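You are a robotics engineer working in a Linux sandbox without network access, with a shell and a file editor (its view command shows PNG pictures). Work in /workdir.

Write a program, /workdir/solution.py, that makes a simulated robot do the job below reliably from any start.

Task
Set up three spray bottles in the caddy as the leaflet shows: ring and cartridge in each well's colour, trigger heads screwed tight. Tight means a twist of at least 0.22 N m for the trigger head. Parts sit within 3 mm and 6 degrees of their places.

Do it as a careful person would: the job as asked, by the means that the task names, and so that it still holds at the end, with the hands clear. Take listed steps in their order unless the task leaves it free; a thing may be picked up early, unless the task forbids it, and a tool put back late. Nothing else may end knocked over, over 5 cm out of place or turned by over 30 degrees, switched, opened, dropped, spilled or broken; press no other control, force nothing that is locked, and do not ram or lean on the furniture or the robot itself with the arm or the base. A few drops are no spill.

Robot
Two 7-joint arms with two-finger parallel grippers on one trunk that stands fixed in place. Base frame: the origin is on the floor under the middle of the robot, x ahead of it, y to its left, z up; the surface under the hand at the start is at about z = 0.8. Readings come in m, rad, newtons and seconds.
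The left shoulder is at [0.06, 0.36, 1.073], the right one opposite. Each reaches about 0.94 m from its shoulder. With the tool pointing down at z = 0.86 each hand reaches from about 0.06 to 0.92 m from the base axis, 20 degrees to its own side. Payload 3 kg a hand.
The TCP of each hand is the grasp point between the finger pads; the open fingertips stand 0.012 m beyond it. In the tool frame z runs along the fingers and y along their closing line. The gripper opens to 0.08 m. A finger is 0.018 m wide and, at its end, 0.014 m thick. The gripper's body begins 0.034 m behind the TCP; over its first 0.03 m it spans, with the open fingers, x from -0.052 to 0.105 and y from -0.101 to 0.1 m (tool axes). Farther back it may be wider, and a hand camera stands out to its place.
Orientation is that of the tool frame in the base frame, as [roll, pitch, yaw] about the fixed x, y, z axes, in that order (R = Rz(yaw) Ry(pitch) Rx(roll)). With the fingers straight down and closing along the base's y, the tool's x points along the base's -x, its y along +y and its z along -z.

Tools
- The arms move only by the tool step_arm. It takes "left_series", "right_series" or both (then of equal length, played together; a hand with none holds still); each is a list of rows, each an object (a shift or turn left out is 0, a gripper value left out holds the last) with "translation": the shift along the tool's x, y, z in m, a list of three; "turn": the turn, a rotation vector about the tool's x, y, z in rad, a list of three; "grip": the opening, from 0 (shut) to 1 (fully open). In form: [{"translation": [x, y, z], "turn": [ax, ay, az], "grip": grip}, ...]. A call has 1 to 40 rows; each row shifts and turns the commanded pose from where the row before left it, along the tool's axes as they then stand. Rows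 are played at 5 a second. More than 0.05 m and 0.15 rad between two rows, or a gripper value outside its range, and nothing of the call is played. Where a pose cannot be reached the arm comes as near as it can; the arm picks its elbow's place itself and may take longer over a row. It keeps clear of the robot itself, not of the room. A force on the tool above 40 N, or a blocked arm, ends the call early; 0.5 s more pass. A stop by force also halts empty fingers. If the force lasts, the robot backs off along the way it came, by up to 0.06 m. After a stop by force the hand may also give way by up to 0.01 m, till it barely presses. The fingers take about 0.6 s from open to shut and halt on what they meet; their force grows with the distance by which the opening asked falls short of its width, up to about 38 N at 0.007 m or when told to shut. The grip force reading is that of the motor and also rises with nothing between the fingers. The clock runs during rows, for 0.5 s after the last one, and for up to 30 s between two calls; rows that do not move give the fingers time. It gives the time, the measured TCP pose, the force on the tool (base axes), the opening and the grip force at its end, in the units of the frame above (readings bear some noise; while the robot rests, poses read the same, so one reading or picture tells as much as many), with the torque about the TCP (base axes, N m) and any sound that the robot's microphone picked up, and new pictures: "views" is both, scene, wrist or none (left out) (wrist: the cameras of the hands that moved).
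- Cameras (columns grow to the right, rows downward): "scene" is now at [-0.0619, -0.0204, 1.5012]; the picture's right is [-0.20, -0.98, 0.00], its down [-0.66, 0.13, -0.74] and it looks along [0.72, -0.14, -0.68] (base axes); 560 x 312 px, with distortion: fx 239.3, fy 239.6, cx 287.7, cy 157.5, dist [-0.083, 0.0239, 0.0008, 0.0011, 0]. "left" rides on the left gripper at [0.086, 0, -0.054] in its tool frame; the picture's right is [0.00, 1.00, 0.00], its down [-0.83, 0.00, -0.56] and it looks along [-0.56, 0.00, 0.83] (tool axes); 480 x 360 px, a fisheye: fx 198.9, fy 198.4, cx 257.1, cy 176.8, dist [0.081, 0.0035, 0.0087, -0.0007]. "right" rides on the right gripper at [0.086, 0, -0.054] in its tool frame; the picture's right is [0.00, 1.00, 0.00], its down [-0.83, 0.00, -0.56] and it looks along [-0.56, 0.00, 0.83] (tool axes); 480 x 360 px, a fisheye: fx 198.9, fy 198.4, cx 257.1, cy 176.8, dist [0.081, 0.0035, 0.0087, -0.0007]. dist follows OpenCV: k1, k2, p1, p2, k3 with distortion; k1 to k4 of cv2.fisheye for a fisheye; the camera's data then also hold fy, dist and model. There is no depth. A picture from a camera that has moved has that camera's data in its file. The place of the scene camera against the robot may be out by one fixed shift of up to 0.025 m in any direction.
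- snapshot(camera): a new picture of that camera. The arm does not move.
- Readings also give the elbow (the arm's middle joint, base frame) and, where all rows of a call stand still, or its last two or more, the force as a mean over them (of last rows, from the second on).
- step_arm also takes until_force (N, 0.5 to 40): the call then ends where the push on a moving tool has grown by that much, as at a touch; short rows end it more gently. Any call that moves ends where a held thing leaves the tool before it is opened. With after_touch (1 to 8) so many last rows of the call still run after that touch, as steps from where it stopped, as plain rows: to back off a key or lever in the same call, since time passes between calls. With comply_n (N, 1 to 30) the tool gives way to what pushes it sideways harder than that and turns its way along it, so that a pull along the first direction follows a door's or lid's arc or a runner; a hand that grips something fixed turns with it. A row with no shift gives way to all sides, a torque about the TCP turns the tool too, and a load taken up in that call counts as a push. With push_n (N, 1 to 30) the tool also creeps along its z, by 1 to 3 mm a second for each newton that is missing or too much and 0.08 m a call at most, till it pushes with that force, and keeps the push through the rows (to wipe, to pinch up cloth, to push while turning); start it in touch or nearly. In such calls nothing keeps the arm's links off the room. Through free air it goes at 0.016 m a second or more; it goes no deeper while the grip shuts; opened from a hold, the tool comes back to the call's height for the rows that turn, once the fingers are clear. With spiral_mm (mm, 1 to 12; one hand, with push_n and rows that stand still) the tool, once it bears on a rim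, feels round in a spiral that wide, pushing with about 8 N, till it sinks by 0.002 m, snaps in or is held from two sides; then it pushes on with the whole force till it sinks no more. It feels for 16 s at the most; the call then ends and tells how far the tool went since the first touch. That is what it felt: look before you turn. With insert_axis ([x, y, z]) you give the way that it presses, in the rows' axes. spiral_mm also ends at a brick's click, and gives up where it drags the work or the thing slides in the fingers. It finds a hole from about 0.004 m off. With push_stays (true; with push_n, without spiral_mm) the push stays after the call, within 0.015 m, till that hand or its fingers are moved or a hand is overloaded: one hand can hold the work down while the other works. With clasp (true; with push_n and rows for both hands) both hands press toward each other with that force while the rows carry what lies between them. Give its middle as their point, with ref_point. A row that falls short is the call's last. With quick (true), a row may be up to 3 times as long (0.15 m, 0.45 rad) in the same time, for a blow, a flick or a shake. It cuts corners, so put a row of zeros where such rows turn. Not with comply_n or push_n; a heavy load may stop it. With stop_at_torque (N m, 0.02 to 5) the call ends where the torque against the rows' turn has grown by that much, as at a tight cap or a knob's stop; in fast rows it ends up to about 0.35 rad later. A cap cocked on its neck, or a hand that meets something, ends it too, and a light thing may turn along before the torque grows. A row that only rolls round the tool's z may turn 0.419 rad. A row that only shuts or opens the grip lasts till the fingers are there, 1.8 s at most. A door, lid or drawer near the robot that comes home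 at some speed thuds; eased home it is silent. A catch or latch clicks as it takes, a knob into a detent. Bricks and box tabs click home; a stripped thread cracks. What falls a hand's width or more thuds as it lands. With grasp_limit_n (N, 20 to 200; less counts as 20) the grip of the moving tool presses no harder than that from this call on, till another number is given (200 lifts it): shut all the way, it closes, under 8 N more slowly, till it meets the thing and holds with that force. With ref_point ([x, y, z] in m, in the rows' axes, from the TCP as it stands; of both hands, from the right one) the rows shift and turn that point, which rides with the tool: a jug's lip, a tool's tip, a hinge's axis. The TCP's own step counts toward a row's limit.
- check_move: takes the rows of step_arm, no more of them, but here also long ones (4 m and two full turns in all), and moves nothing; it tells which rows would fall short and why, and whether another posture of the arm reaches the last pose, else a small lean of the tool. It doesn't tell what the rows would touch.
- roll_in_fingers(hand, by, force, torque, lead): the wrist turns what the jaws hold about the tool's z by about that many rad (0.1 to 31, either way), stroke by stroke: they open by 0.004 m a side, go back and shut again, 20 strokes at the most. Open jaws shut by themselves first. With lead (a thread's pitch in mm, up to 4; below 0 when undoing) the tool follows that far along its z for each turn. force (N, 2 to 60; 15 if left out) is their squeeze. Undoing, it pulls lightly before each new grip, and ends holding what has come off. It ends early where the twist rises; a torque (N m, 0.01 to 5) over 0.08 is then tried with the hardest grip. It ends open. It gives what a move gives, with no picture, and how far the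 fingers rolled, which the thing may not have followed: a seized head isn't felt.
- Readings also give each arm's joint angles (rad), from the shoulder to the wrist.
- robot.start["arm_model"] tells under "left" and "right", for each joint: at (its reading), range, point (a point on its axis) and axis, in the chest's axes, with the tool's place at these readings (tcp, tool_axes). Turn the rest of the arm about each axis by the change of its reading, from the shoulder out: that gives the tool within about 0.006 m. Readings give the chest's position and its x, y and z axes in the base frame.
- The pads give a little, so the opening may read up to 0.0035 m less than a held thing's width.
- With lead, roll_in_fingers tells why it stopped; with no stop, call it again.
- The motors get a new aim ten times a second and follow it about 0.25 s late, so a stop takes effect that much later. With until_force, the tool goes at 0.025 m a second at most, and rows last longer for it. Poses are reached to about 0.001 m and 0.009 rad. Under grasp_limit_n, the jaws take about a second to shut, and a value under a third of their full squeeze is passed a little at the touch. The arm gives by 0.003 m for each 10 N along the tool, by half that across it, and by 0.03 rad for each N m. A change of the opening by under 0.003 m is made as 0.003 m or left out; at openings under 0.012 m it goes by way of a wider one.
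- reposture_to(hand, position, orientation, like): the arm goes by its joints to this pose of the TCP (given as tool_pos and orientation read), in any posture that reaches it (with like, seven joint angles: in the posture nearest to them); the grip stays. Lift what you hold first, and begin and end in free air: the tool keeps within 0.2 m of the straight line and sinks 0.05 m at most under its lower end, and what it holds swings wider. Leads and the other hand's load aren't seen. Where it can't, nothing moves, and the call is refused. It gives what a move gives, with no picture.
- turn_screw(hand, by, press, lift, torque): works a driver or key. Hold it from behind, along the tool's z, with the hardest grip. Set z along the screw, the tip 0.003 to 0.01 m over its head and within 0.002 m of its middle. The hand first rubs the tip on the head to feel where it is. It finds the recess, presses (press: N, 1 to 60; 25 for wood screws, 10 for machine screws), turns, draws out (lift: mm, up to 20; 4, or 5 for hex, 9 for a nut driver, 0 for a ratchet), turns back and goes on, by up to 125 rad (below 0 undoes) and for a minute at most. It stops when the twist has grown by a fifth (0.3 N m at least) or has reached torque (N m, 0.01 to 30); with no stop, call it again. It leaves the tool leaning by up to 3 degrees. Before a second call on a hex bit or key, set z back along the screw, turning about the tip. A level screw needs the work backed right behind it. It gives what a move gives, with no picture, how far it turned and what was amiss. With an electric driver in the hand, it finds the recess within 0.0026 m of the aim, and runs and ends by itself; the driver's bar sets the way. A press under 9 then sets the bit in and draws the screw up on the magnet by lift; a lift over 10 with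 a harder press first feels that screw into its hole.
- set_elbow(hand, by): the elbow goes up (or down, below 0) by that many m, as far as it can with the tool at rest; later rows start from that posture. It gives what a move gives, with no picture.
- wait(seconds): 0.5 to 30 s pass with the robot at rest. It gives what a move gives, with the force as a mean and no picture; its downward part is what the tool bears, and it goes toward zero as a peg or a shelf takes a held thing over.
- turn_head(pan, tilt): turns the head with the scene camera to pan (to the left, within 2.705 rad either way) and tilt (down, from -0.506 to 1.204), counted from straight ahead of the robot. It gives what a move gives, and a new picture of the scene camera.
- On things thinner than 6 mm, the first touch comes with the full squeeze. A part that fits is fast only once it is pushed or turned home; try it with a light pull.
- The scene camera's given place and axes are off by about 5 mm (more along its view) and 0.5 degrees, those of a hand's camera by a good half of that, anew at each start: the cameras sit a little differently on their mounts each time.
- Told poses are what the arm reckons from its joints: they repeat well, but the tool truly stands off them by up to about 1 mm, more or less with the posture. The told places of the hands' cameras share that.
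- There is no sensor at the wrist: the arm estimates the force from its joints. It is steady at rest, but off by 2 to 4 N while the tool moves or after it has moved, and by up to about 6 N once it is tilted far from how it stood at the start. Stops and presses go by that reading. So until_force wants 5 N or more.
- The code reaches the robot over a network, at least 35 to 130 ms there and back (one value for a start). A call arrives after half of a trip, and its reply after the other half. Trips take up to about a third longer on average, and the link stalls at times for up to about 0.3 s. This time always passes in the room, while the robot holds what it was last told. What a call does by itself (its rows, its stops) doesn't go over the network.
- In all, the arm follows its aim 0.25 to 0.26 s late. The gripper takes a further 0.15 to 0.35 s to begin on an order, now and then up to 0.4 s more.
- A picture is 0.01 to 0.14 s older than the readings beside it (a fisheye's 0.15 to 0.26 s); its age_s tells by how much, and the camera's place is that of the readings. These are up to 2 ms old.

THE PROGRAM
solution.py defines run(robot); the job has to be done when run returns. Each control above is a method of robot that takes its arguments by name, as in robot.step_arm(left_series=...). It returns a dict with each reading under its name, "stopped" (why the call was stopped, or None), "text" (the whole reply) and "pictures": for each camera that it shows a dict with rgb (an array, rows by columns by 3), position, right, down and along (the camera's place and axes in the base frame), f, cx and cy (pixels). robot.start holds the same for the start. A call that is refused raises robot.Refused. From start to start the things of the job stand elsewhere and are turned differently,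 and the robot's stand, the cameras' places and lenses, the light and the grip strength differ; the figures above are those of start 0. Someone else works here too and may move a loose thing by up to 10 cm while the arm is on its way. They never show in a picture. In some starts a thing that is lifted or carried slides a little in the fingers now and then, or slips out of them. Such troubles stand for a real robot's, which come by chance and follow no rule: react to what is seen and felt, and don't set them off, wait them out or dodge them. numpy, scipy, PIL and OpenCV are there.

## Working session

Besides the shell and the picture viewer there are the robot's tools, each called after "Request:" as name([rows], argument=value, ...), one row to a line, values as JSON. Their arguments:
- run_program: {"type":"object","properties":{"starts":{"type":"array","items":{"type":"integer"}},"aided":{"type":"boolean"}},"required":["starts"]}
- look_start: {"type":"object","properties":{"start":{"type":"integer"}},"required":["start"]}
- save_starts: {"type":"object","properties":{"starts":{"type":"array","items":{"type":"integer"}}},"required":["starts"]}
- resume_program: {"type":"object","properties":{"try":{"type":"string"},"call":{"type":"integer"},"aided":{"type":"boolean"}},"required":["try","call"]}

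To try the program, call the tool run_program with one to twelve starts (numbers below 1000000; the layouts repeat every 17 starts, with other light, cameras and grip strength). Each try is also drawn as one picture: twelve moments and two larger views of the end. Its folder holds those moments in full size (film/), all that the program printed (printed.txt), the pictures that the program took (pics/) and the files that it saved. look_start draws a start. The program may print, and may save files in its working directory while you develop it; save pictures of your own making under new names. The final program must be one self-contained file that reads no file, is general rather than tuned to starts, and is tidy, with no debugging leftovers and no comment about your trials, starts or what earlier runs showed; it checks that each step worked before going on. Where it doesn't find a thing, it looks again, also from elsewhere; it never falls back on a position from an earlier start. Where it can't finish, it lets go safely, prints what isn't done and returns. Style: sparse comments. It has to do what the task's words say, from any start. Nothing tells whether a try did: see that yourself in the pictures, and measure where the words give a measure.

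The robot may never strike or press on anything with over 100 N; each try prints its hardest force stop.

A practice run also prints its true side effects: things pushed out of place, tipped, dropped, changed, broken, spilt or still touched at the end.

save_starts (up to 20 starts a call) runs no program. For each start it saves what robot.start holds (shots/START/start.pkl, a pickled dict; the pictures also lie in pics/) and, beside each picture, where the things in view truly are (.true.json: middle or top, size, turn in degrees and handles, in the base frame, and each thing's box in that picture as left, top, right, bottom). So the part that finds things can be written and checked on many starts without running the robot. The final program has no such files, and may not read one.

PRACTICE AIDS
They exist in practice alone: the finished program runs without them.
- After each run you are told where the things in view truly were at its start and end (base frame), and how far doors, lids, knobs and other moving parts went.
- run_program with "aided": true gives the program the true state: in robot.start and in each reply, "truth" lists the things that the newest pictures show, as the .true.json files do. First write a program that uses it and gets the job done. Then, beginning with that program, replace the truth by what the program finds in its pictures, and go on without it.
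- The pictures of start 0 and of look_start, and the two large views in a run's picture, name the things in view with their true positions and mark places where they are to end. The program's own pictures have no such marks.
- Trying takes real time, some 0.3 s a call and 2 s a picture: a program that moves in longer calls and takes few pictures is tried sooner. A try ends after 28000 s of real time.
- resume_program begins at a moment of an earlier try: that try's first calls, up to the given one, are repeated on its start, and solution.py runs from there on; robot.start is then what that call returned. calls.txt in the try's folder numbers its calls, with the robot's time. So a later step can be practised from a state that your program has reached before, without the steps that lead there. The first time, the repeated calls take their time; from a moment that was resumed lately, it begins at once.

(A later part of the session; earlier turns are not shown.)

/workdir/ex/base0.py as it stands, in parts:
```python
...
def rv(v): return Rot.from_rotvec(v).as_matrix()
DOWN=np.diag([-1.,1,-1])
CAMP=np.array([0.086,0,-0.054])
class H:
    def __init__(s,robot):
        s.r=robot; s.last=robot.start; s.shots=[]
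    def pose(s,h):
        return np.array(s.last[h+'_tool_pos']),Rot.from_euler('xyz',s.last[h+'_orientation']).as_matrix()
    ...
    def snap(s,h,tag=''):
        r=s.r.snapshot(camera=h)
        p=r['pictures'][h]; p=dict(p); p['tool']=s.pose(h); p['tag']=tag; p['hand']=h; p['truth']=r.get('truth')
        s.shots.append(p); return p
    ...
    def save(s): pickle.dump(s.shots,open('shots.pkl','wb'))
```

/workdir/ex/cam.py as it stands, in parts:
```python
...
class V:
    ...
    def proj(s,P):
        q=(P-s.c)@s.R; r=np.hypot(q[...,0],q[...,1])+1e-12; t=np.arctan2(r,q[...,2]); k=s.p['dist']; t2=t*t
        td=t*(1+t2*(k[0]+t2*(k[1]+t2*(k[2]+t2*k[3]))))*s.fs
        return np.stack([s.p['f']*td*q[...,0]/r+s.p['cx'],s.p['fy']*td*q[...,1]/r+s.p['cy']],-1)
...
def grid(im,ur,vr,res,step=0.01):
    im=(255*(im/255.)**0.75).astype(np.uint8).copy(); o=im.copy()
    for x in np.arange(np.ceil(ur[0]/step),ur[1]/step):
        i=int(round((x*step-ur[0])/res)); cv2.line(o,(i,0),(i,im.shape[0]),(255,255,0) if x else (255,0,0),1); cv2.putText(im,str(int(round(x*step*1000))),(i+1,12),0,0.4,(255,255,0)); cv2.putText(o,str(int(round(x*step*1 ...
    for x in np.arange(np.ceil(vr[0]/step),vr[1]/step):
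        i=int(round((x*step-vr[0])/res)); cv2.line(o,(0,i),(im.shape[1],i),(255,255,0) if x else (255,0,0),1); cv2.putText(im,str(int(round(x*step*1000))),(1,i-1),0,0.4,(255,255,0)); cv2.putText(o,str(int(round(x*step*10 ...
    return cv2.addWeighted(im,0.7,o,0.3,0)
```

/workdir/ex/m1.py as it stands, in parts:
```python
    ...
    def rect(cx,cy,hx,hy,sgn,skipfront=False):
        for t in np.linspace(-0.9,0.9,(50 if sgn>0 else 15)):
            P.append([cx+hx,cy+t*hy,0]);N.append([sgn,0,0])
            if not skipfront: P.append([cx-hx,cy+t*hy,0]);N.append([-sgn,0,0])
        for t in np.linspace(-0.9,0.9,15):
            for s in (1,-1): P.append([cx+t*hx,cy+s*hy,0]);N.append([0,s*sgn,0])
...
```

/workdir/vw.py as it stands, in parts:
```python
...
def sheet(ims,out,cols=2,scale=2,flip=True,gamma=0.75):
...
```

View /workdir/v/a.png

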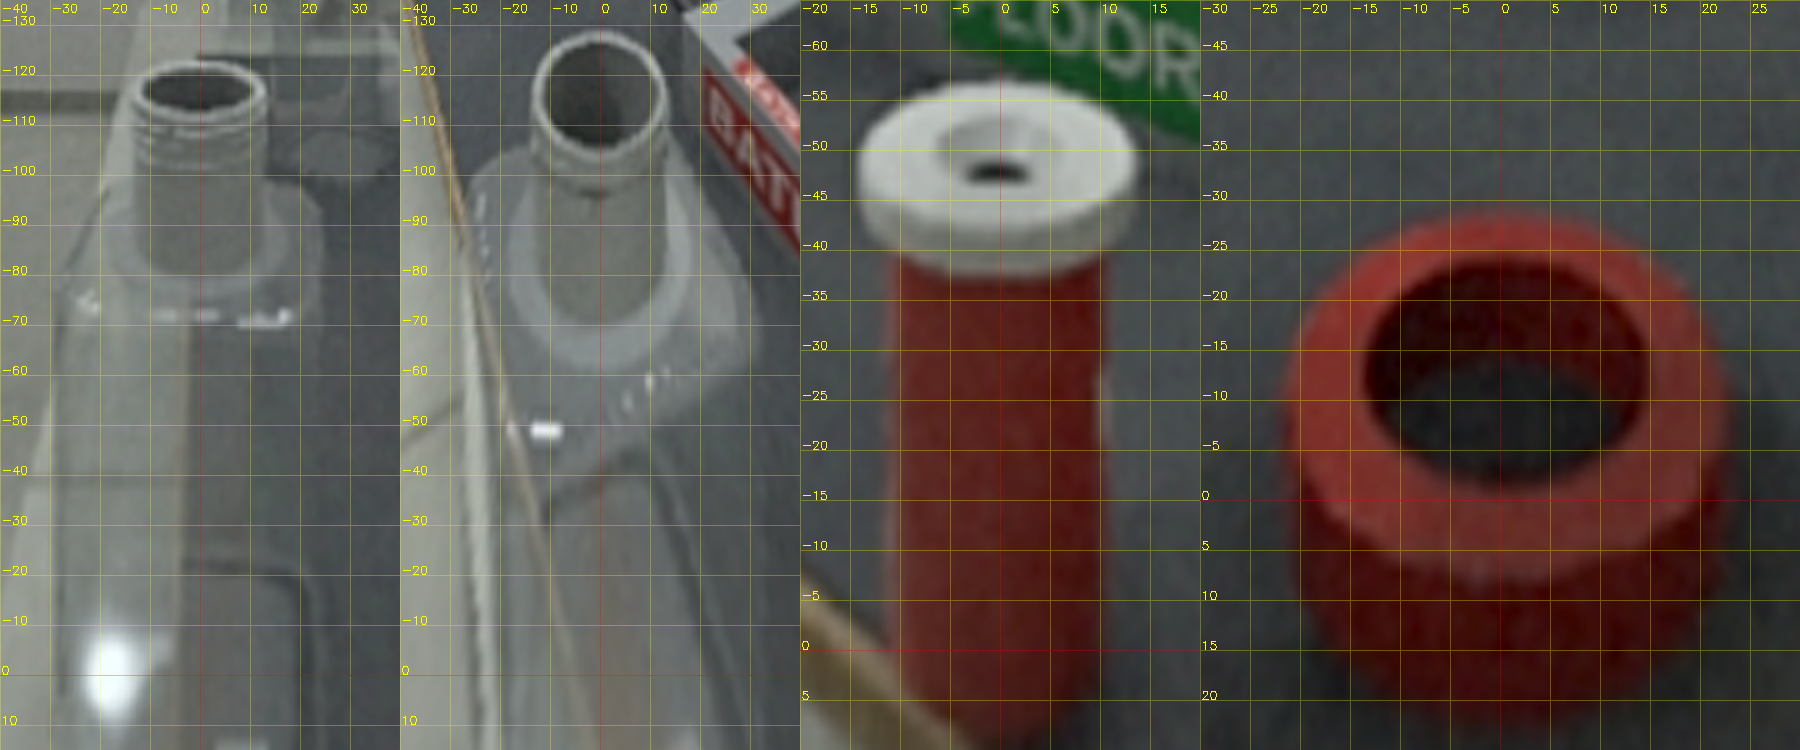

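View /workdir/v/b.png

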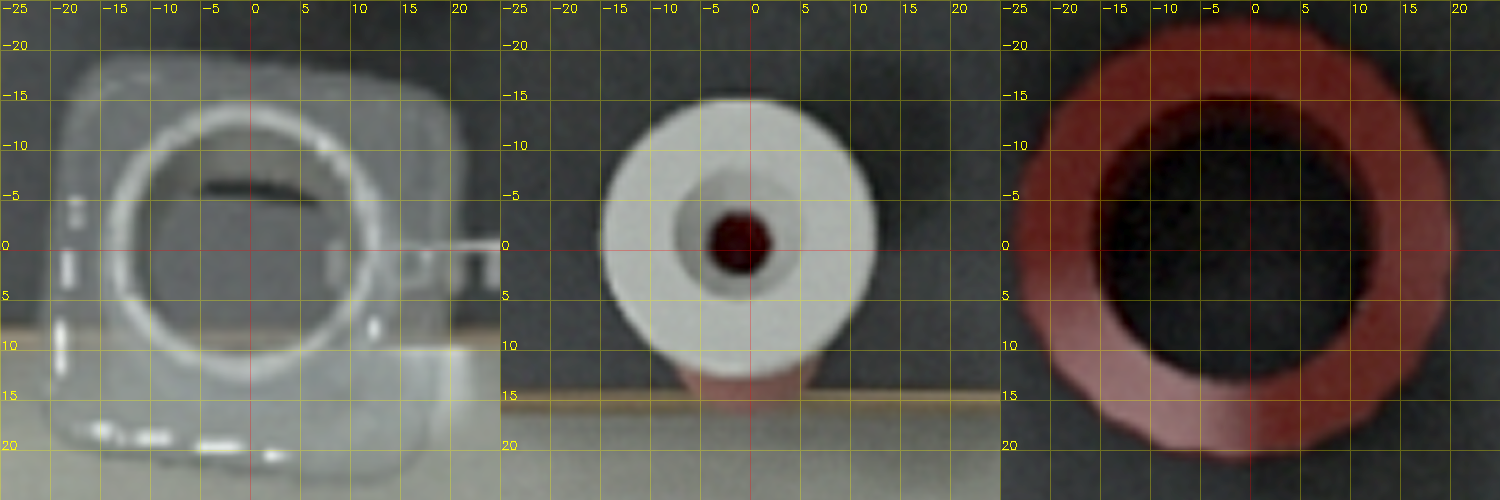

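View /workdir/v/c.png

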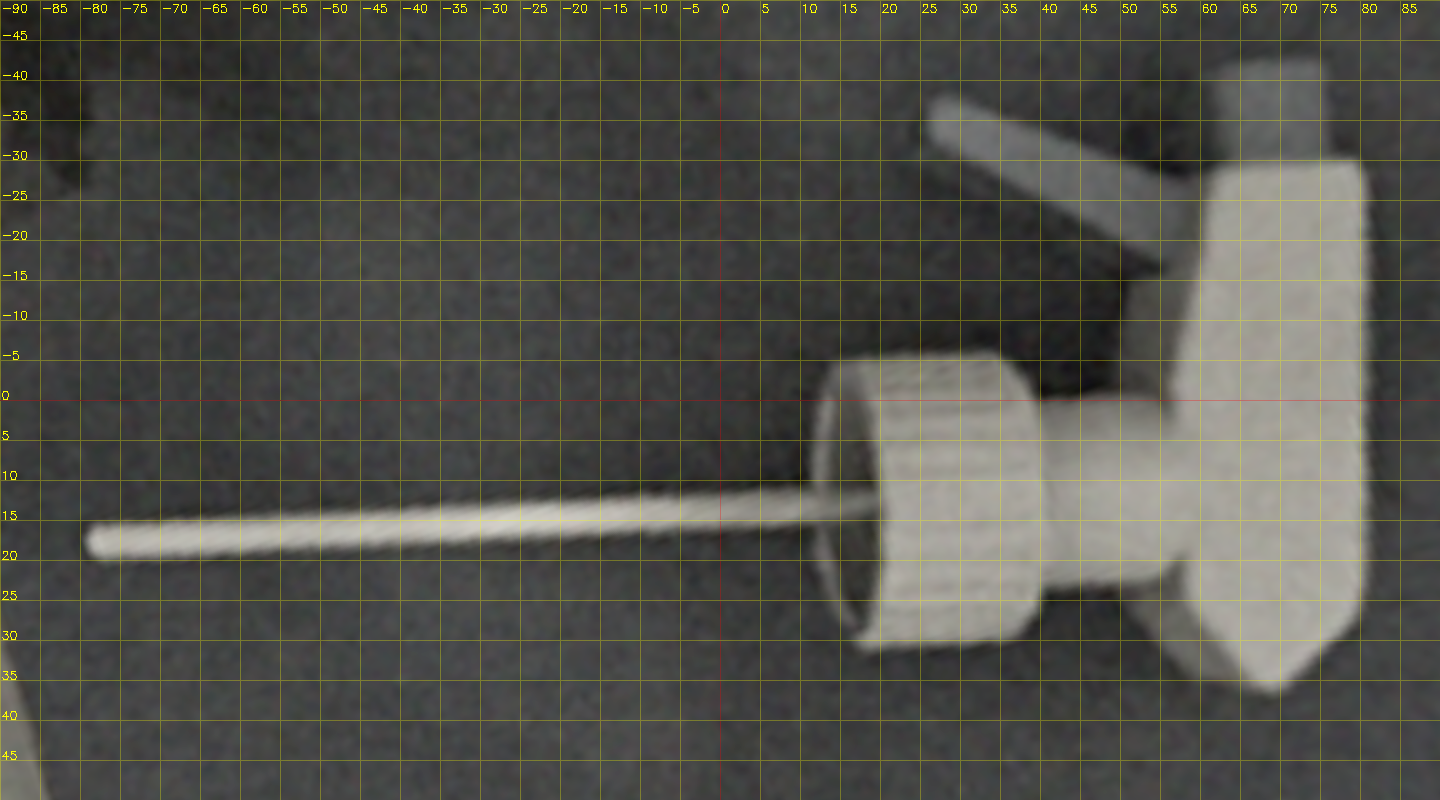

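```bash
cd /workdir
cat > ex/kin0.py <<'E'
def skew_rot(axis,ang):
    K=np.array([[0,-axis[2],axis[1]],[axis[2],0,-axis[0]],[-axis[1],axis[0],0]])
    return np.eye(3)+np.sin(ang)[:,None,None]*K+(1-np.cos(ang))[:,None,None]*(K@K)
class Chain:
    def __init__(s,start,hand):
        m=start['arm_model'][hand]; o=np.array(start['chest position'])
        s.at=np.array(m['at']); s.lim=np.array(m['range']); s.pt=np.array(m['point'])+o
        s.ax=np.array(m['axis']); s.ax/=np.linalg.norm(s.ax,axis=1)[:,None]
        s.tcp=np.array(m['tcp'])+o; s.R0=Rot.from_matrix(np.array(m['tool_axes']).T).as_matrix()
        s.home=np.array([0,0,0,1.9,0,1.25,-0.78])
    def fk(s,q):
        n=len(q); R=np.tile(np.eye(3),(n,1,1)); t=np.zeros((n,3)); A=np.empty((n,7,3)); P=np.empty((n,7,3))
        for i in range(7):
            A[:,i]=R@s.ax[i]; P[:,i]=R@s.pt[i]+t
            R=R@skew_rot(s.ax[i],q[:,i]-s.at[i]); t=P[:,i]-R@s.pt[i]
        return R@s.tcp+t,R@s.R0,A,P
    def ik(s,p,R,q,iters=60,pull=0.1):
        q=q.copy(); W=np.array([1,.3,2,.3,.4,.3,.1])
        for it in range(iters):
            c,C,A,P=s.fk(q)
            e=np.c_[p-c,0.2*Rot.from_matrix(R@C.transpose(0,2,1)).as_rotvec()]
            J=np.concatenate([np.cross(A,c[:,None]-P),0.2*A],2).transpose(0,2,1)
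            g=W*(s.home-q)+4*(np.maximum(s.lim[:,0]+.4-q,0)-np.maximum(q-s.lim[:,1]+.4,0))
            g*=pull*(it<iters-8)
            dq=g+(J.transpose(0,2,1)@np.linalg.solve(J@J.transpose(0,2,1)+2e-4*np.eye(6),e[...,None]-J@g[...,None]))[...,0]
            q=np.clip(q+dq/np.maximum(1,abs(dq).max(1)/0.4)[:,None],s.lim[:,0]+.03,s.lim[:,1]-.03)
        return q,np.linalg.norm(e,axis=1)
    def best(s,p,R):
        seeds=np.array([[0,0,0,1.9,a,b,c] for a,b in ((0,1.25),(2,1.5),(-2,1.5)) for c in (-2.6,-.78,1.0)])
        q,e=s.ik(np.array(p)[None],R[None],seeds)
        marg=np.minimum(q-s.lim[:,0],s.lim[:,1]-q)
        cost=1e3*e+(np.array([1,.3,2,.3,.4,.3,.1])*(q-s.home)**2).sum(1)+30*(np.maximum(0,.4-marg)**2).sum(1)
        k=cost.argmin(); return q[k],e[k]
def rep(h,hand,p,R):
    if not hasattr(h,'ch'): h.ch={k:Chain(h.start,k) for k in ('left','right')}
    q,e=h.ch[hand].best(p,R); t0=h.last['clock']
    try:
        h.last=h.r.reposture_to(hand=hand,position=[float(x) for x in p],orientation=[float(x) for x in Rot.from_matrix(R).as_euler('xyz')],like=[float(x) for x in q])
    except h.r.Refused as x:
        print('refused',x); return
    c,C=h.pose(hand); qq=np.array(h.last[hand+'_joint angles'])
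    print(hand,'rep',np.round(p,3),'ik',round(e,4),'q',np.round(q,2),'dq',np.round(abs(qq-q).max(),3),'err',np.round((c-p)*1000,1),np.round(Rot.from_matrix(C@R.T).as_rotvec(),3),'fk',np.round((h.ch[hand].fk(qq[None])[0][0]-c)*1000,1),'dt',round(h.last['clock']-t0,1),h.last['stopped'])
E
sed -i 's/s.r=robot; s.last=robot.start;/s.r=robot; s.last=robot.start; s.start=pickle.load(open("\/workdir\/shots\/14\/start.pkl","rb")) if "arm_model" not in robot.start else robot.start;/' ex/base0.py
cat > ex/e3.py <<'E'
np.set_printoptions(suppress=True,linewidth=200)
def run(robot):
    h=H(robot); T0=time.time()
    rep(h,'left',[0.45,0.12,1.15],DOWN)
    print(h.last['text'][:100],'...',h.last['text'][-200:])
    R=rv([0,0,np.pi/2])@rv([0,np.radians(5-56),0])@DOWN
    rep(h,'right',np.array([0.45,-0.2,1.2])-R@CAMP,R)
    for a in (0,30,90,-60,-130):
        rep(h,'left',[0.45,0.12,1.15],rv([0,0,np.radians(a)])@DOWN)
        h.last=robot.wait(seconds=0.5)
        p=h.snap('right','hand'); p['other']=h.pose('left')
    rep(h,'left',[0.3,0.4,1.25],DOWN)
    rep(h,'right',[0.5,-0.3,1.1],DOWN)
    print('real',time.time()-T0)
    def step(tr,n=1,turn=(0,0,0)):
        p0,R0=h.pose('right'); t0=h.last['clock']
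        h.last=robot.step_arm(right_series=[dict(translation=[x/n for x in tr],turn=[x/n for x in turn])]*n); p1,R1=h.pose('right')
        print('step',np.array(tr)*1000,np.array(turn),'got',np.round(R0.T@(p1-p0)*1000,1),np.round(Rot.from_matrix(R0.T@R1).as_rotvec(),3),h.last['right_wrist_force'],h.last['right_torque'],round(h.last['clock']-t0,2))
    for tr in ([0,0,0],[0,0,0],[.0005,0,0],[.0005,0,0],[-.0005,0,0],[-.001,0,0],[0,.0005,0],[0,.0005,0],[0,-.001,0],[0,0,.001],[0,0,-.001]): step(tr)
    step([0,0,0],1,[0.005,0,0]); step([0,0,0],1,[0,0.005,0]);step([0,0,0],1,[0,0,-0.005])
    step([0,0,0.01],2); step([0,0,0.04],4); step([0,0,0]); step([0,0,0.04],10); step([0,0,-0.09],3); step([0,0,0])
    print('real',time.time()-T0)
    for az in (0,45,90):
        rep(h,'right',[0.535,-0.18,1.1],rv([0,0,np.radians(az)])@rv([0,-np.radians(85),0])@DOWN)
    rep(h,'right',[0.3,-0.3,1.1],DOWN)
    for pan,tilt in ((-0.3,0.2),(-0.9,0.4)):
        r=robot.turn_head(pan=pan,tilt=tilt); h.shots.append(dict(r['pictures']['scene']))
    for y,az in ((-0.3,-45),(-0.1,-60),(-0.1,20),(-0.35,20)):
        R=rv([0,0,np.radians(az)])@rv([0,np.radians(15-56),0])@DOWN
        rep(h,'right',[0.5,y,1.2],R); h.last=robot.wait(seconds=0.5); h.snap('right','room')
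    print('real',time.time()-T0)
    h.save()
E
cat ex/base0.py ex/kin0.py ex/e3.py > solution.py
```

```text
(no output)
```

Request:
run_program(starts=[14])

```text
start 14: the program ran to its end; ended at 84 s after 57 calls; force stops 0; side effects: none; picture: runs/005_start14/film.png
truly, at the start (base frame, m): square bottle middle [0.416, -0.118, 0.87], turned 83.0 degrees; red code ring middle [0.526, -0.458, 0.818], turned 45.0 degrees; red refill cartridge middle [0.419, -0.332, 0.836], turned 67.0 degrees; square bottle middle [0.452, 0.271, 0.825], turned -179.0 degrees; blue code ring middle [0.626, -0.541, 0.818], turned 53.0 degrees; blue refill cartridge middle [0.69, -0.468, 0.836], turned -82.0 degrees; square bottle middle [0.478, 0.089, 0.87], turned -39.0 degrees; green code ring middle [0.436, -0.225, 0.818], turned 171.0 degrees; green refill cartridge middle [0.641, -0.234, 0.836], turned 0.0 degrees; trigger head middle [0.724, -0.276, 0.824], turned -13.0 degrees; trigger head middle [0.611, 0.08, 0.836], turned 161.0 degrees; trigger head middle [0.609, -0.113, 0.836], turned 84.0 degrees; bottle caddy middle [0.535, -0.18, 0.833], turned -90.0 degrees; bottle caddy leaflet middle [0.572, 0.481, 0.933], turned -88.0 degrees; bottle caddy board middle [0.57, -0.18, 0.863], turned -90.0 degrees
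truly, at the end (base frame, m): square bottle middle [0.416, -0.118, 0.87], turned 83.0 degrees; red code ring middle [0.526, -0.458, 0.818], turned 45.0 degrees; red refill cartridge middle [0.419, -0.332, 0.836], turned 67.0 degrees; square bottle middle [0.452, 0.271, 0.825], turned -179.0 degrees; blue code ring middle [0.626, -0.541, 0.818], turned 53.0 degrees; blue refill cartridge middle [0.69, -0.468, 0.836], turned -82.0 degrees; square bottle middle [0.478, 0.089, 0.87], turned -39.0 degrees; green code ring middle [0.436, -0.225, 0.818], turned 171.0 degrees; green refill cartridge middle [0.641, -0.234, 0.836], turned 0.0 degrees; trigger head middle [0.724, -0.276, 0.824], turned -13.0 degrees; trigger head middle [0.611, 0.08, 0.836], turned 161.0 degrees; trigger head middle [0.609, -0.113, 0.836], turned 84.0 degrees; bottle caddy middle [0.535, -0.18, 0.833], turned -90.0 degrees; bottle caddy board middle [0.57, -0.18, 0.863], turned -90.0 degrees
. 0.] [0.7, -0.1, -1.0] [0.16, -0.17, 0.03] 0.7
step [ 0.  0. -1.] [0 0 0] got [-0.1  0.2 -1.2] [0. 0. 0.] [1.2, 0.1, -1.1] [0.12, -0.12, 0.04] 0.8
step [0 0 0] [0.005 0.    0.   ] got [0. 0. 0.] [0. 0. 0.] [1.2, 0.1, -1.1] [0.13, -0.13, 0.03] 0.8
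step [0 0 0] [0.    0.005 0.   ] got [-0.1 -0.   0.1] [ 0.009  0.011 -0.   ] [0.3, 0.8, -1.1] [0.12, -0.15, 0.07] 0.7
step [0 0 0] [ 0.     0.    -0.005] got [ 0.   0.1 -0.1] [0. 0. 0.] [0.1, 0.7, -1.1] [0.14, -0.18, 0.06] 0.8
step [ 0.  0. 10.] [0 0 0] got [ 0.  -0.2  9.9] [ 0.    -0.    -0.002] [0.4, 1.7, -1.6] [-0.04, -0.04, -0.03] 1.0
step [ 0.  0. 40.] [0 0 0] got [-0.2  0.6 40.4] [-0.     0.     0.002] [0.5, 0.7, -0.4] [0.06, -0.01, -0.06] 1.3
step [0 0 0] [0 0 0] got [ 0.  -0.1 -0.1] [0. 0. 0.] [0.4, 0.6, 0.0] [0.07, -0.03, -0.06] 0.8
step [ 0.  0. 40.] [0 0 0] got [-0.5  0.  40.2] [ 0.    -0.    -0.002] [0.5, 0.8, 0.9] [0.01, -0.15, -0.07] 2.6
step [  0.   0. -90.] [0 0 0] got [  1.1  -1.1 -89.7] [-0.002 -0.002  0.   ] [1.4, 0.4, -1.0] [0.11, -0.1, -0.07] 1.1
step [0 0 0] [0 0 0] got [-0.9 -0.  -0.5] [0.002 0.002 0.002] [1.3, 0.9, -1.0] [0.07, -0.05, -0.02] 0.8
real 64.68841624259949
right rep [ 0.535 -0.18   1.1  ] ik 0.0 q [ 0.18 -0.35  0.29  2.65 -2.46  0.72 -3.54] dq 0.018 err [0. 0. 0.] [ 0.    -0.     0.004] fk [0.4 0.1 0.7] dt 5.7 None
right rep [ 0.535 -0.18   1.1  ] ik 0.0 q [ 0.14 -0.33  0.09  2.67  2.36  0.85 -2.58] dq 0.037 err [-0.3  0.2  0.2] [-0.    -0.001  0.002] fk [ 0.3 -0.3 -0.3] dt 7.3 None
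right rep [ 0.535 -0.18   1.1  ] ik 0.0 q [-0.03 -0.01 -0.02  2.35  1.47  1.55 -2.35] dq 0.031 err [ 0.1 -0.2  0. ] [0.002 0.003 0.003] fk [ 0.2 -0.3 -0.2] dt 2.2 None
right rep [ 0.3 -0.3  1.1] ik 0.0 q [ 0.12 -1.06  0.1   2.82  0.09  1.38  0.15] dq 0.003 err [ 0.2  0.1 -0.2] [ 0.004 -0.003  0.001] fk [-0.   0.1  0.4] dt 4.2 None
right rep [ 0.5 -0.3  1.2] ik 0.0 q [ 0.12 -0.57  0.18  2.44 -0.64  0.99  1.36] dq 0.003 err [0.1 0.5 0.2] [-0.001  0.003  0.   ] fk [-0.2 -0.7  0.2] dt 5.4 None
right rep [ 0.5 -0.1  1.2] ik 0.0 q [ 0.47 -0.1   0.3   1.93 -0.66  1.53  1.92] dq 0.033 err [-0.3 -0.4 -0.2] [ 0.    -0.001 -0.002] fk [-0.1 -0.3  0.2] dt 2.4 None
right rep [ 0.5 -0.1  1.2] ik 0.0 q [ 0.33 -0.49  0.21  2.49 -0.08  0.42  0.26] dq 0.008 err [ 0.1 -1.   0.7] [-0.002  0.003  0.001] fk [-0.  -0.4 -0.4] dt 3.2 None
right rep [ 0.5  -0.35  1.2 ] ik 0.0 q [ 0.02 -0.71 -0.03  2.64  0.4   0.57 -0.63] dq 0.016 err [-0.2  0.4  0.4] [0.001 0.004 0.001] fk [-0.1 -0.4 -0.6] dt 2.8 None
real 119.95759963989258
```

```bash
cd /workdir; head -32 runs/005_start14/printed.txt | cut -c1-190 | grep -v '^left_\|^right_'; cat > ex/m4.py <<'E'
import sys; sys.path[:0]=['ex','.']
from m1 import *
S=pickle.load(open('runs/005_start14/shots.pkl','rb'))
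d=np.r_[-1.62,2.12,2.63,0.87,4.34,1.08,0]/1000
ims=[]
for i,ax in ((0,0),(2,1)):
    v=V(S[i],d); p,R=S[i]['other']; ur,vr=(-.13,.13),(-.26,.03)
    ims.append(grid(v.rect(p,R[:,ax],R[:,2],ur,vr,0.0003),ur,vr,0.0003,0.02))
cv2.imwrite('v/a.png',np.hstack(ims)[:,:,::-1])
sheet([S[5]['rgb'][::-1,::-1],S[6]['rgb'][::-1,::-1]]+[s['rgb'] for s in S[7:]],'v/b.png',3,1.15)
E
python3 ex/m4.py
```

```text
left rep [0.45 0.12 1.15] ik 0.0 q [ 0.33 -0.33  0.2   2.21  0.07  1.25  0.5 ] dq 0.007 err [-0.3 -0.8  0.4] [ 0.001 -0.002  0.002] fk [-0.1 -0.4 -0.5] dt 1.3 None
clock: 1.3
chest position: [-0.0001, -0.0002, 1.073]
chest axes: [[1.0, 0.0, 0.0001], [0.0, 1.0, 0.0], [-0.0001, 0.0, 1.0]]
head pan, tilt: [-0.145, 0.827]
right rep [ 0.45  -0.104  1.233] ik 0.0 q [ 0.24 -0.49  0.06  2.33  0.97  1.18 -1.62] dq 0.014 err [0.3 0.2 0.3] [ 0.002 -0.    -0.001] fk [-0.8  0.7 -0.2] dt 3.2 None
left rep [0.45 0.12 1.15] ik 0.0 q [ 0.33 -0.33  0.2   2.21  0.07  1.25  0.5 ] dq 0.005 err [-0.1 -0.3  0. ] [ 0.001 -0.002  0.002] fk [-0.  -0.4 -0.1] dt 0.9 None
left rep [0.45 0.12 1.15] ik 0.0 q [ 0.32 -0.33  0.2   2.21  0.07  1.25  1.02] dq 0.012 err [-0.1  0.1  0.1] [ 0.001 -0.002 -0.   ] fk [ 0.2 -0.3  0.4] dt 1.6 None
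left rep [0.45 0.12 1.15] ik 0.0 q [ 0.16 -0.34  0.34  2.21  0.12  1.26  2.02] dq 0.003 err [-0.1 -0.7 -0.5] [ 0.001  0.002 -0.   ] fk [-0.2 -0.1 -0.1] dt 2.2 None
left rep [0.45 0.12 1.15] ik 0.0 q [ 0.34 -0.33  0.19  2.21  0.06  1.25 -0.55] dq 0.025 err [0.1 0.1 0.2] [-0.003  0.     0.002] fk [ 0.2 -0.1  0.3] dt 4.4 None
left rep [0.45 0.12 1.15] ik 0.0 q [ 0.35 -0.32  0.18  2.21  0.06  1.25 -1.77] dq 0.048 err [ 0.  -0.2  0.4] [0.001 0.001 0.001] fk [-0.2 -0.4 -0.1] dt 2.5 None
left rep [0.3  0.4  1.25] ik 0.0 q [-0.1  -0.97 -0.04  2.39 -0.03  1.71 -0.12] dq 0.005 err [ 0.3 -0.1 -0.2] [0.001 0.    0.004] fk [-0.3  0.1 -0.5] dt 3.1 None
right rep [ 0.5 -0.3  1.1] ik 0.0 q [ 0.08 -0.33  0.05  2.35  0.02  1.12  0.12] dq 0.013 err [0.4 0.  0. ] [ 0.001 -0.002  0.002] fk [-0.2  0.2 -0.3] dt 3.2 None
real 40.6750967502594
step [0 0 0] [0 0 0] got [ 0.2  0.1 -0. ] [-0.    -0.002 -0.   ] [0.8, 0.0, -1.3] [0.09, -0.17, 0.08] 0.8
step [0 0 0] [0 0 0] got [0. 0. 0.] [-0.     0.    -0.002] [0.8, 0.0, -1.3] [0.09, -0.18, 0.07] 0.7
step [0.5 0.  0. ] [0 0 0] got [ 0.9  0.2 -0.3] [0. 0. 0.] [0.8, 0.5, -1.4] [0.01, -0.16, 0.07] 0.8
step [0.5 0.  0. ] [0 0 0] got [ 0.  -0.1 -0. ] [ 0.    -0.     0.002] [0.8, 0.6, -1.4] [0.01, -0.16, 0.07] 0.8
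step [-0.5  0.   0. ] [0 0 0] got [0. 0. 0.] [0. 0. 0.] [0.8, 0.5, -1.5] [0.01, -0.14, 0.07] 0.7
step [-1.  0.  0.] [0 0 0] got [-0.9 -0.   0.2] [0. 0. 0.] [0.4, 0.6, -0.9] [0.0, -0.16, 0.04] 0.8
step [0.  0.5 0. ] [0 0 0] got [ 0.1  0.  -0. ] [0. 0. 0.] [0.3, 0.6, -0.8] [0.0, -0.18, 0.04] 0.8
step [0.  0.5 0. ] [0 0 0] got [-0.1  1.1  0.2] [0. 0. 0.] [1.1, 0.6, -1.4] [0.02, -0.15, 0.05] 0.7
step [ 0. -1.  0.] [0 0 0] got [ 0.  -1.1 -0.2] [0. 0. 0.] [0.5, 0.4, -1.3] [0.09, -0.15, 0.04] 0.8
step [0. 0. 1.] [0 0 0] got [ 0.  -0.2  1.1] [0. 0. 0.] [0.7, -0.1, -1.0] [0.16, -0.17, 0.03] 0.7
step [ 0.  0. -1.] [0 0 0] got [-0.1  0.2 -1.2] [0. 0. 0.] [1.2, 0.1, -1.1] [0.12, -0.12, 0.04] 0.8
step [0 0 0] [0.005 0.    0.   ] got [0. 0. 0.] [0. 0. 0.] [1.2, 0.1, -1.1] [0.13, -0.13, 0.03] 0.8
step [0 0 0] [0.    0.005 0.   ] got [-0.1 -0.   0.1] [ 0.009  0.011 -0.   ] [0.3, 0.8, -1.1] [0.12, -0.15, 0.07] 0.7
step [0 0 0] [ 0.     0.    -0.005] got [ 0.   0.1 -0.1] [0. 0. 0.] [0.1, 0.7, -1.1] [0.14, -0.18, 0.06] 0.8
```

View /workdir/v/a.png

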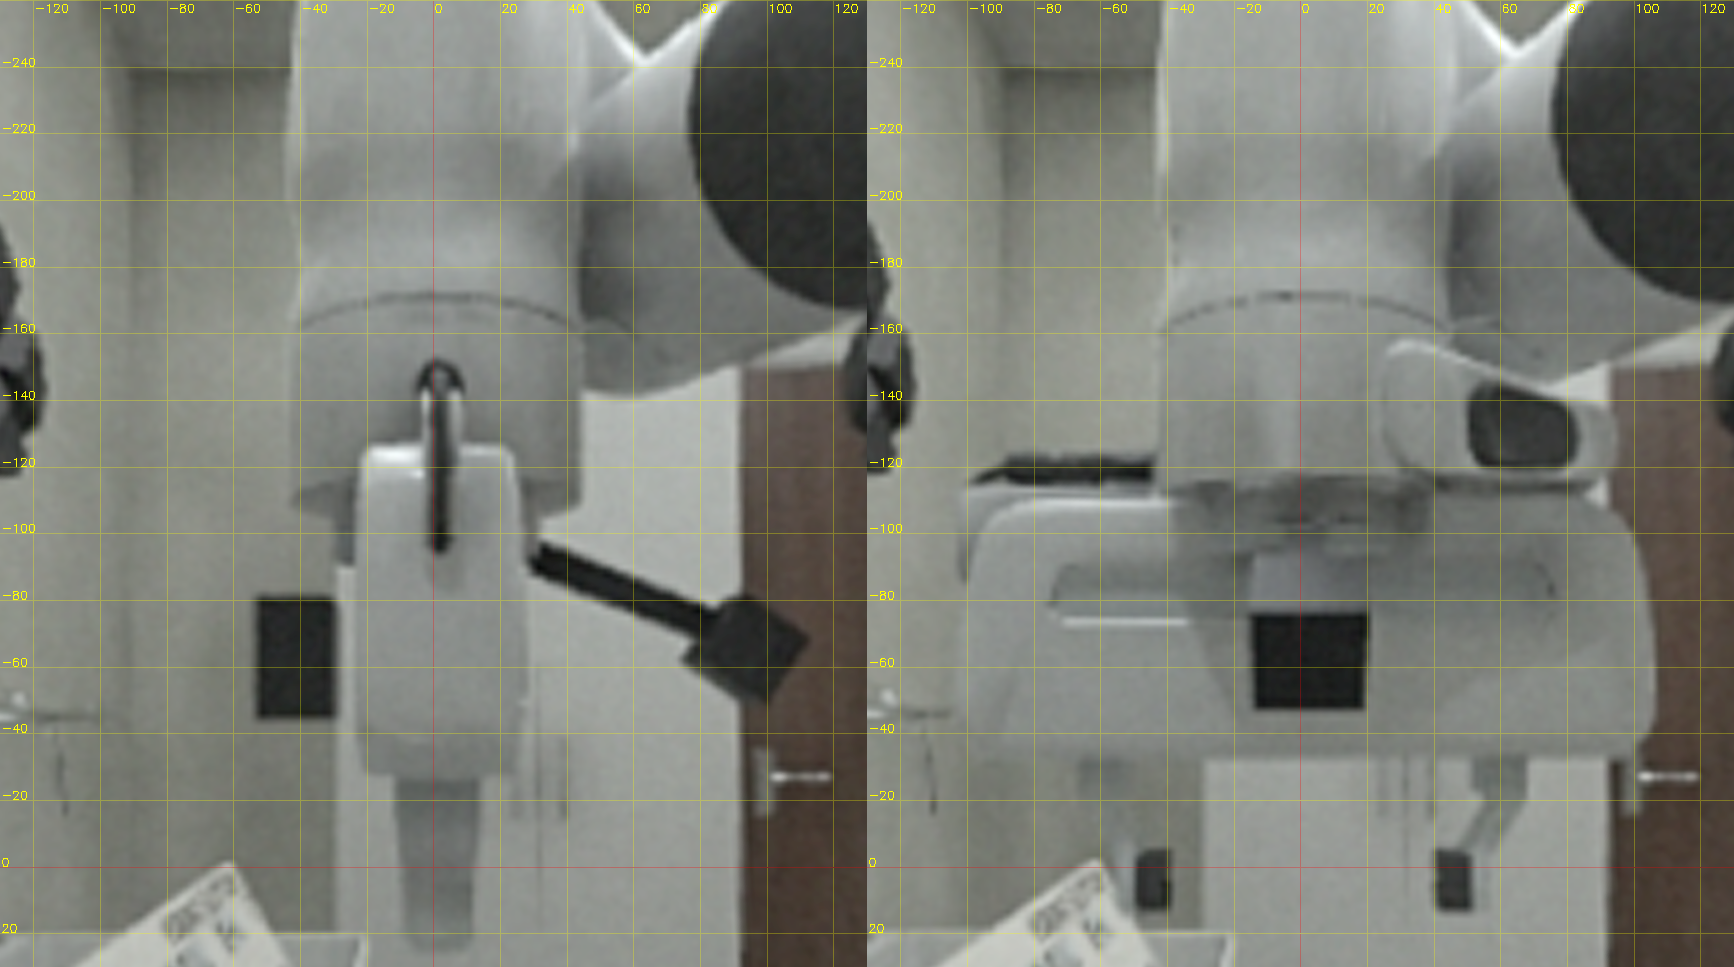

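View /workdir/v/b.png

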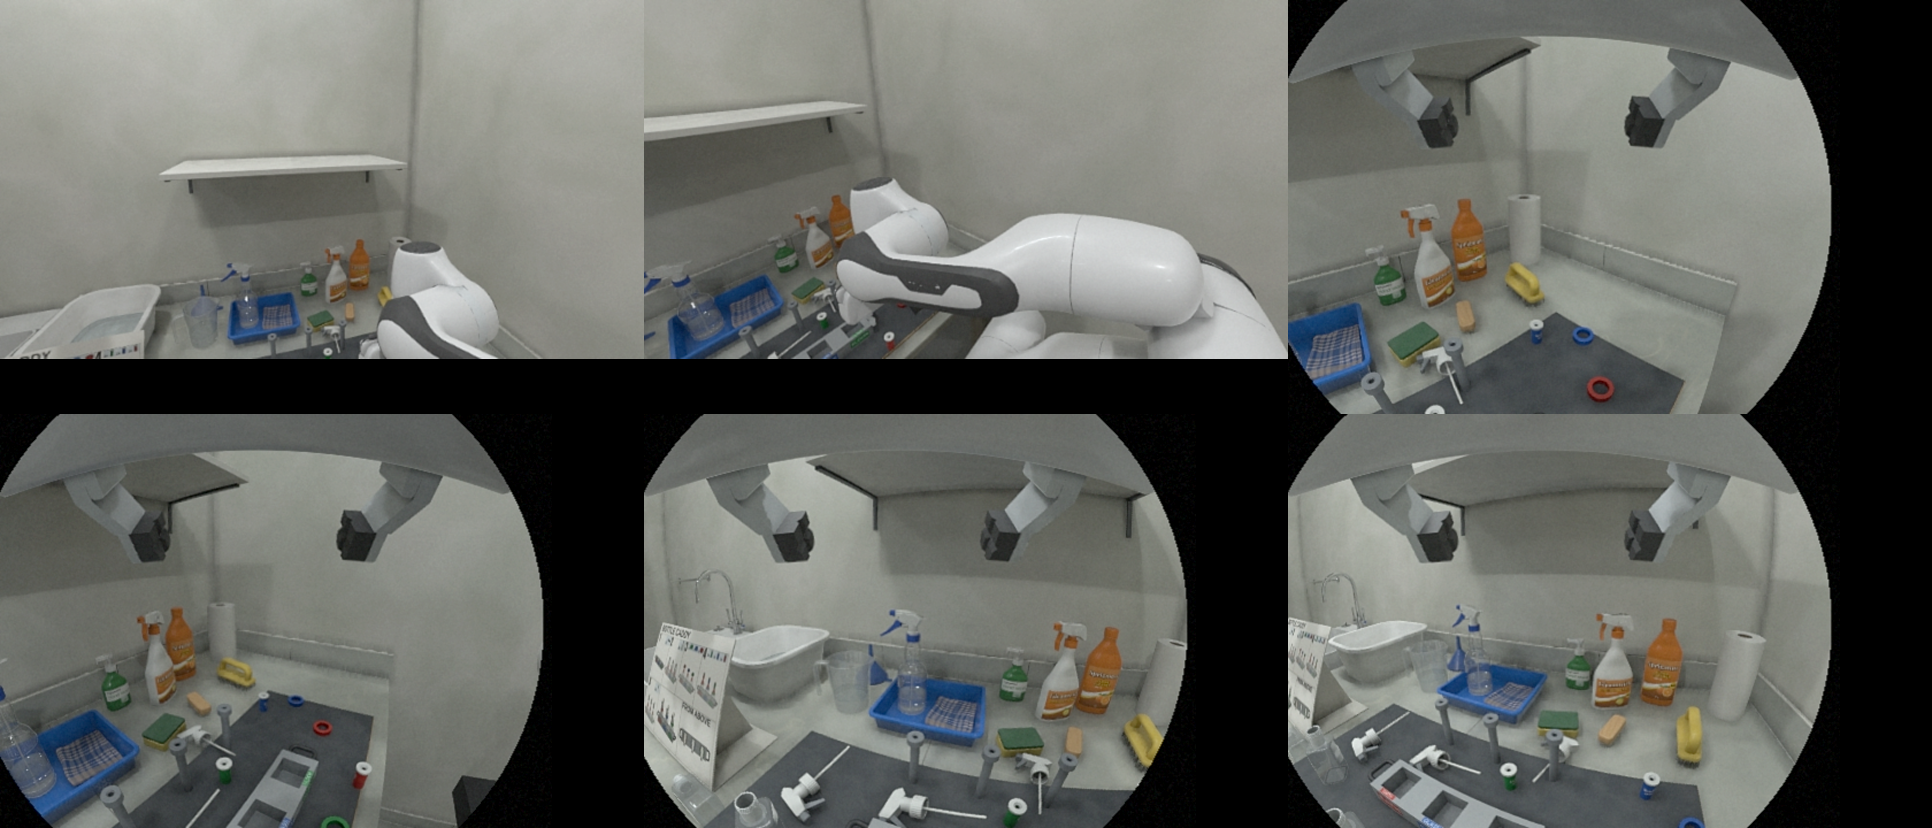

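```bash
cd /workdir; cat > ex/m5.py <<'E'
import sys; sys.path[:0]=['ex','.']
from m1 import *
np.set_printoptions(suppress=True)
S=pickle.load(open('runs/005_start14/shots.pkl','rb'))
d=np.r_[-1.62,2.12,2.63,0.87,4.34,1.08,0]/1000
off={2:(1288,0),3:(0,414),4:(644,414),5:(1288,414)}
B=np.array([0.57,-0.18,0])
def tri(name,*obs):
    def res(P):
        r=[]
        for c,x,y in obs:
            u=479-((x-off[c][0]+.5)/1.15-.5); v=359-((y-off[c][1]+.5)/1.15-.5)
            r+=list(V(S[c+5],d).proj(P)-[u,v])
        return r
    o=least_squares(res,[0.9,-0.3,1.0]); print(name,np.round(o.x-B,3),np.round(abs(o.fun).max(),1))
tri('shelf FR',(2,1540,45),(3,246,483))
tri('shelf FL',(4,812,465),(5,1402,487))
tri('splash front',(2,1730,315),(3,392,682))
tri('white spray top',(2,1420,208),(3,152,613),(4,1072,625),(5,1614,616))
tri('orange top',(2,1466,200),(3,178,609),(4,1112,629),(5,1668,619))
tri('roll top',(2,1524,197),(3,222,604),(5,1746,635))
tri('soap top',(2,1378,248),(3,107,657),(4,1017,648),(5,1578,640))
tri('blue spray top',(4,905,613),(5,1468,606))
tri('post R',(2,1453,343),(3,224,709),(4,1069,759),(5,1555,735))
tri('post M',(2,1372,382),(3,179,744),(4,991,750),(5,1491,718))
tri('post L',(3,111,793),(4,915,737),(5,1441,704))
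tri('brush top',(2,1522,272),(3,236,663),(5,1690,722))
tri('tray FR',(2,1368,388),(3,138,750),(4,983,733),(5,1527,707))
tri('tray FL',(4,872,713),(5,1438,688))
tri('leaf top R',(4,729,636),(5,1336,621))
tri('basin',(4,828,632),(5,1426,626))
ur,vr=(-.7,.7),(-.5,.25)
S2=pickle.load(open('runs/004_start14/shots.pkl','rb'))
im=V(S[9],d).rect([.57,-.18,.8],[0,-1,0],[-1,0,0],ur,vr,0.001); im2=V(S[7],d).rect([.57,-.18,.8],[0,-1,0],[-1,0,0],ur,vr,0.001)
im[:,800:]=im2[:,800:]
cv2.imwrite('v/a.png',grid(im,ur,vr,0.001,0.05)[:,:,::-1])
E
python3 ex/m5.py
```

```text
shelf FR [ 0.252 -0.428  1.435] 0.9
shelf FL [0.356 0.498 1.479] 1.2
splash front [-0.227 -0.769  0.733] 0.5
white spray top [ 0.394 -0.181  1.065] 0.8
orange top [ 0.455 -0.325  1.051] 1.4
roll top [ 0.443 -0.539  1.031] 0.6
soap top [ 0.489 -0.075  0.959] 1.1
blue spray top [0.361 0.223 1.069] 0.4
post R [ 0.116 -0.12   0.922] 1.3
post M [0.113 0.    0.924] 1.1
post L [0.116 0.12  0.921] 1.5
brush top [ 0.262 -0.372  0.882] 0.6
tray FR [0.237 0.015 0.833] 18.9
tray FL [0.228 0.256 0.858] 0.8
leaf top R [0.123 0.589 1.042] 3.0
basin [0.482 0.562 0.948] 0.2
```

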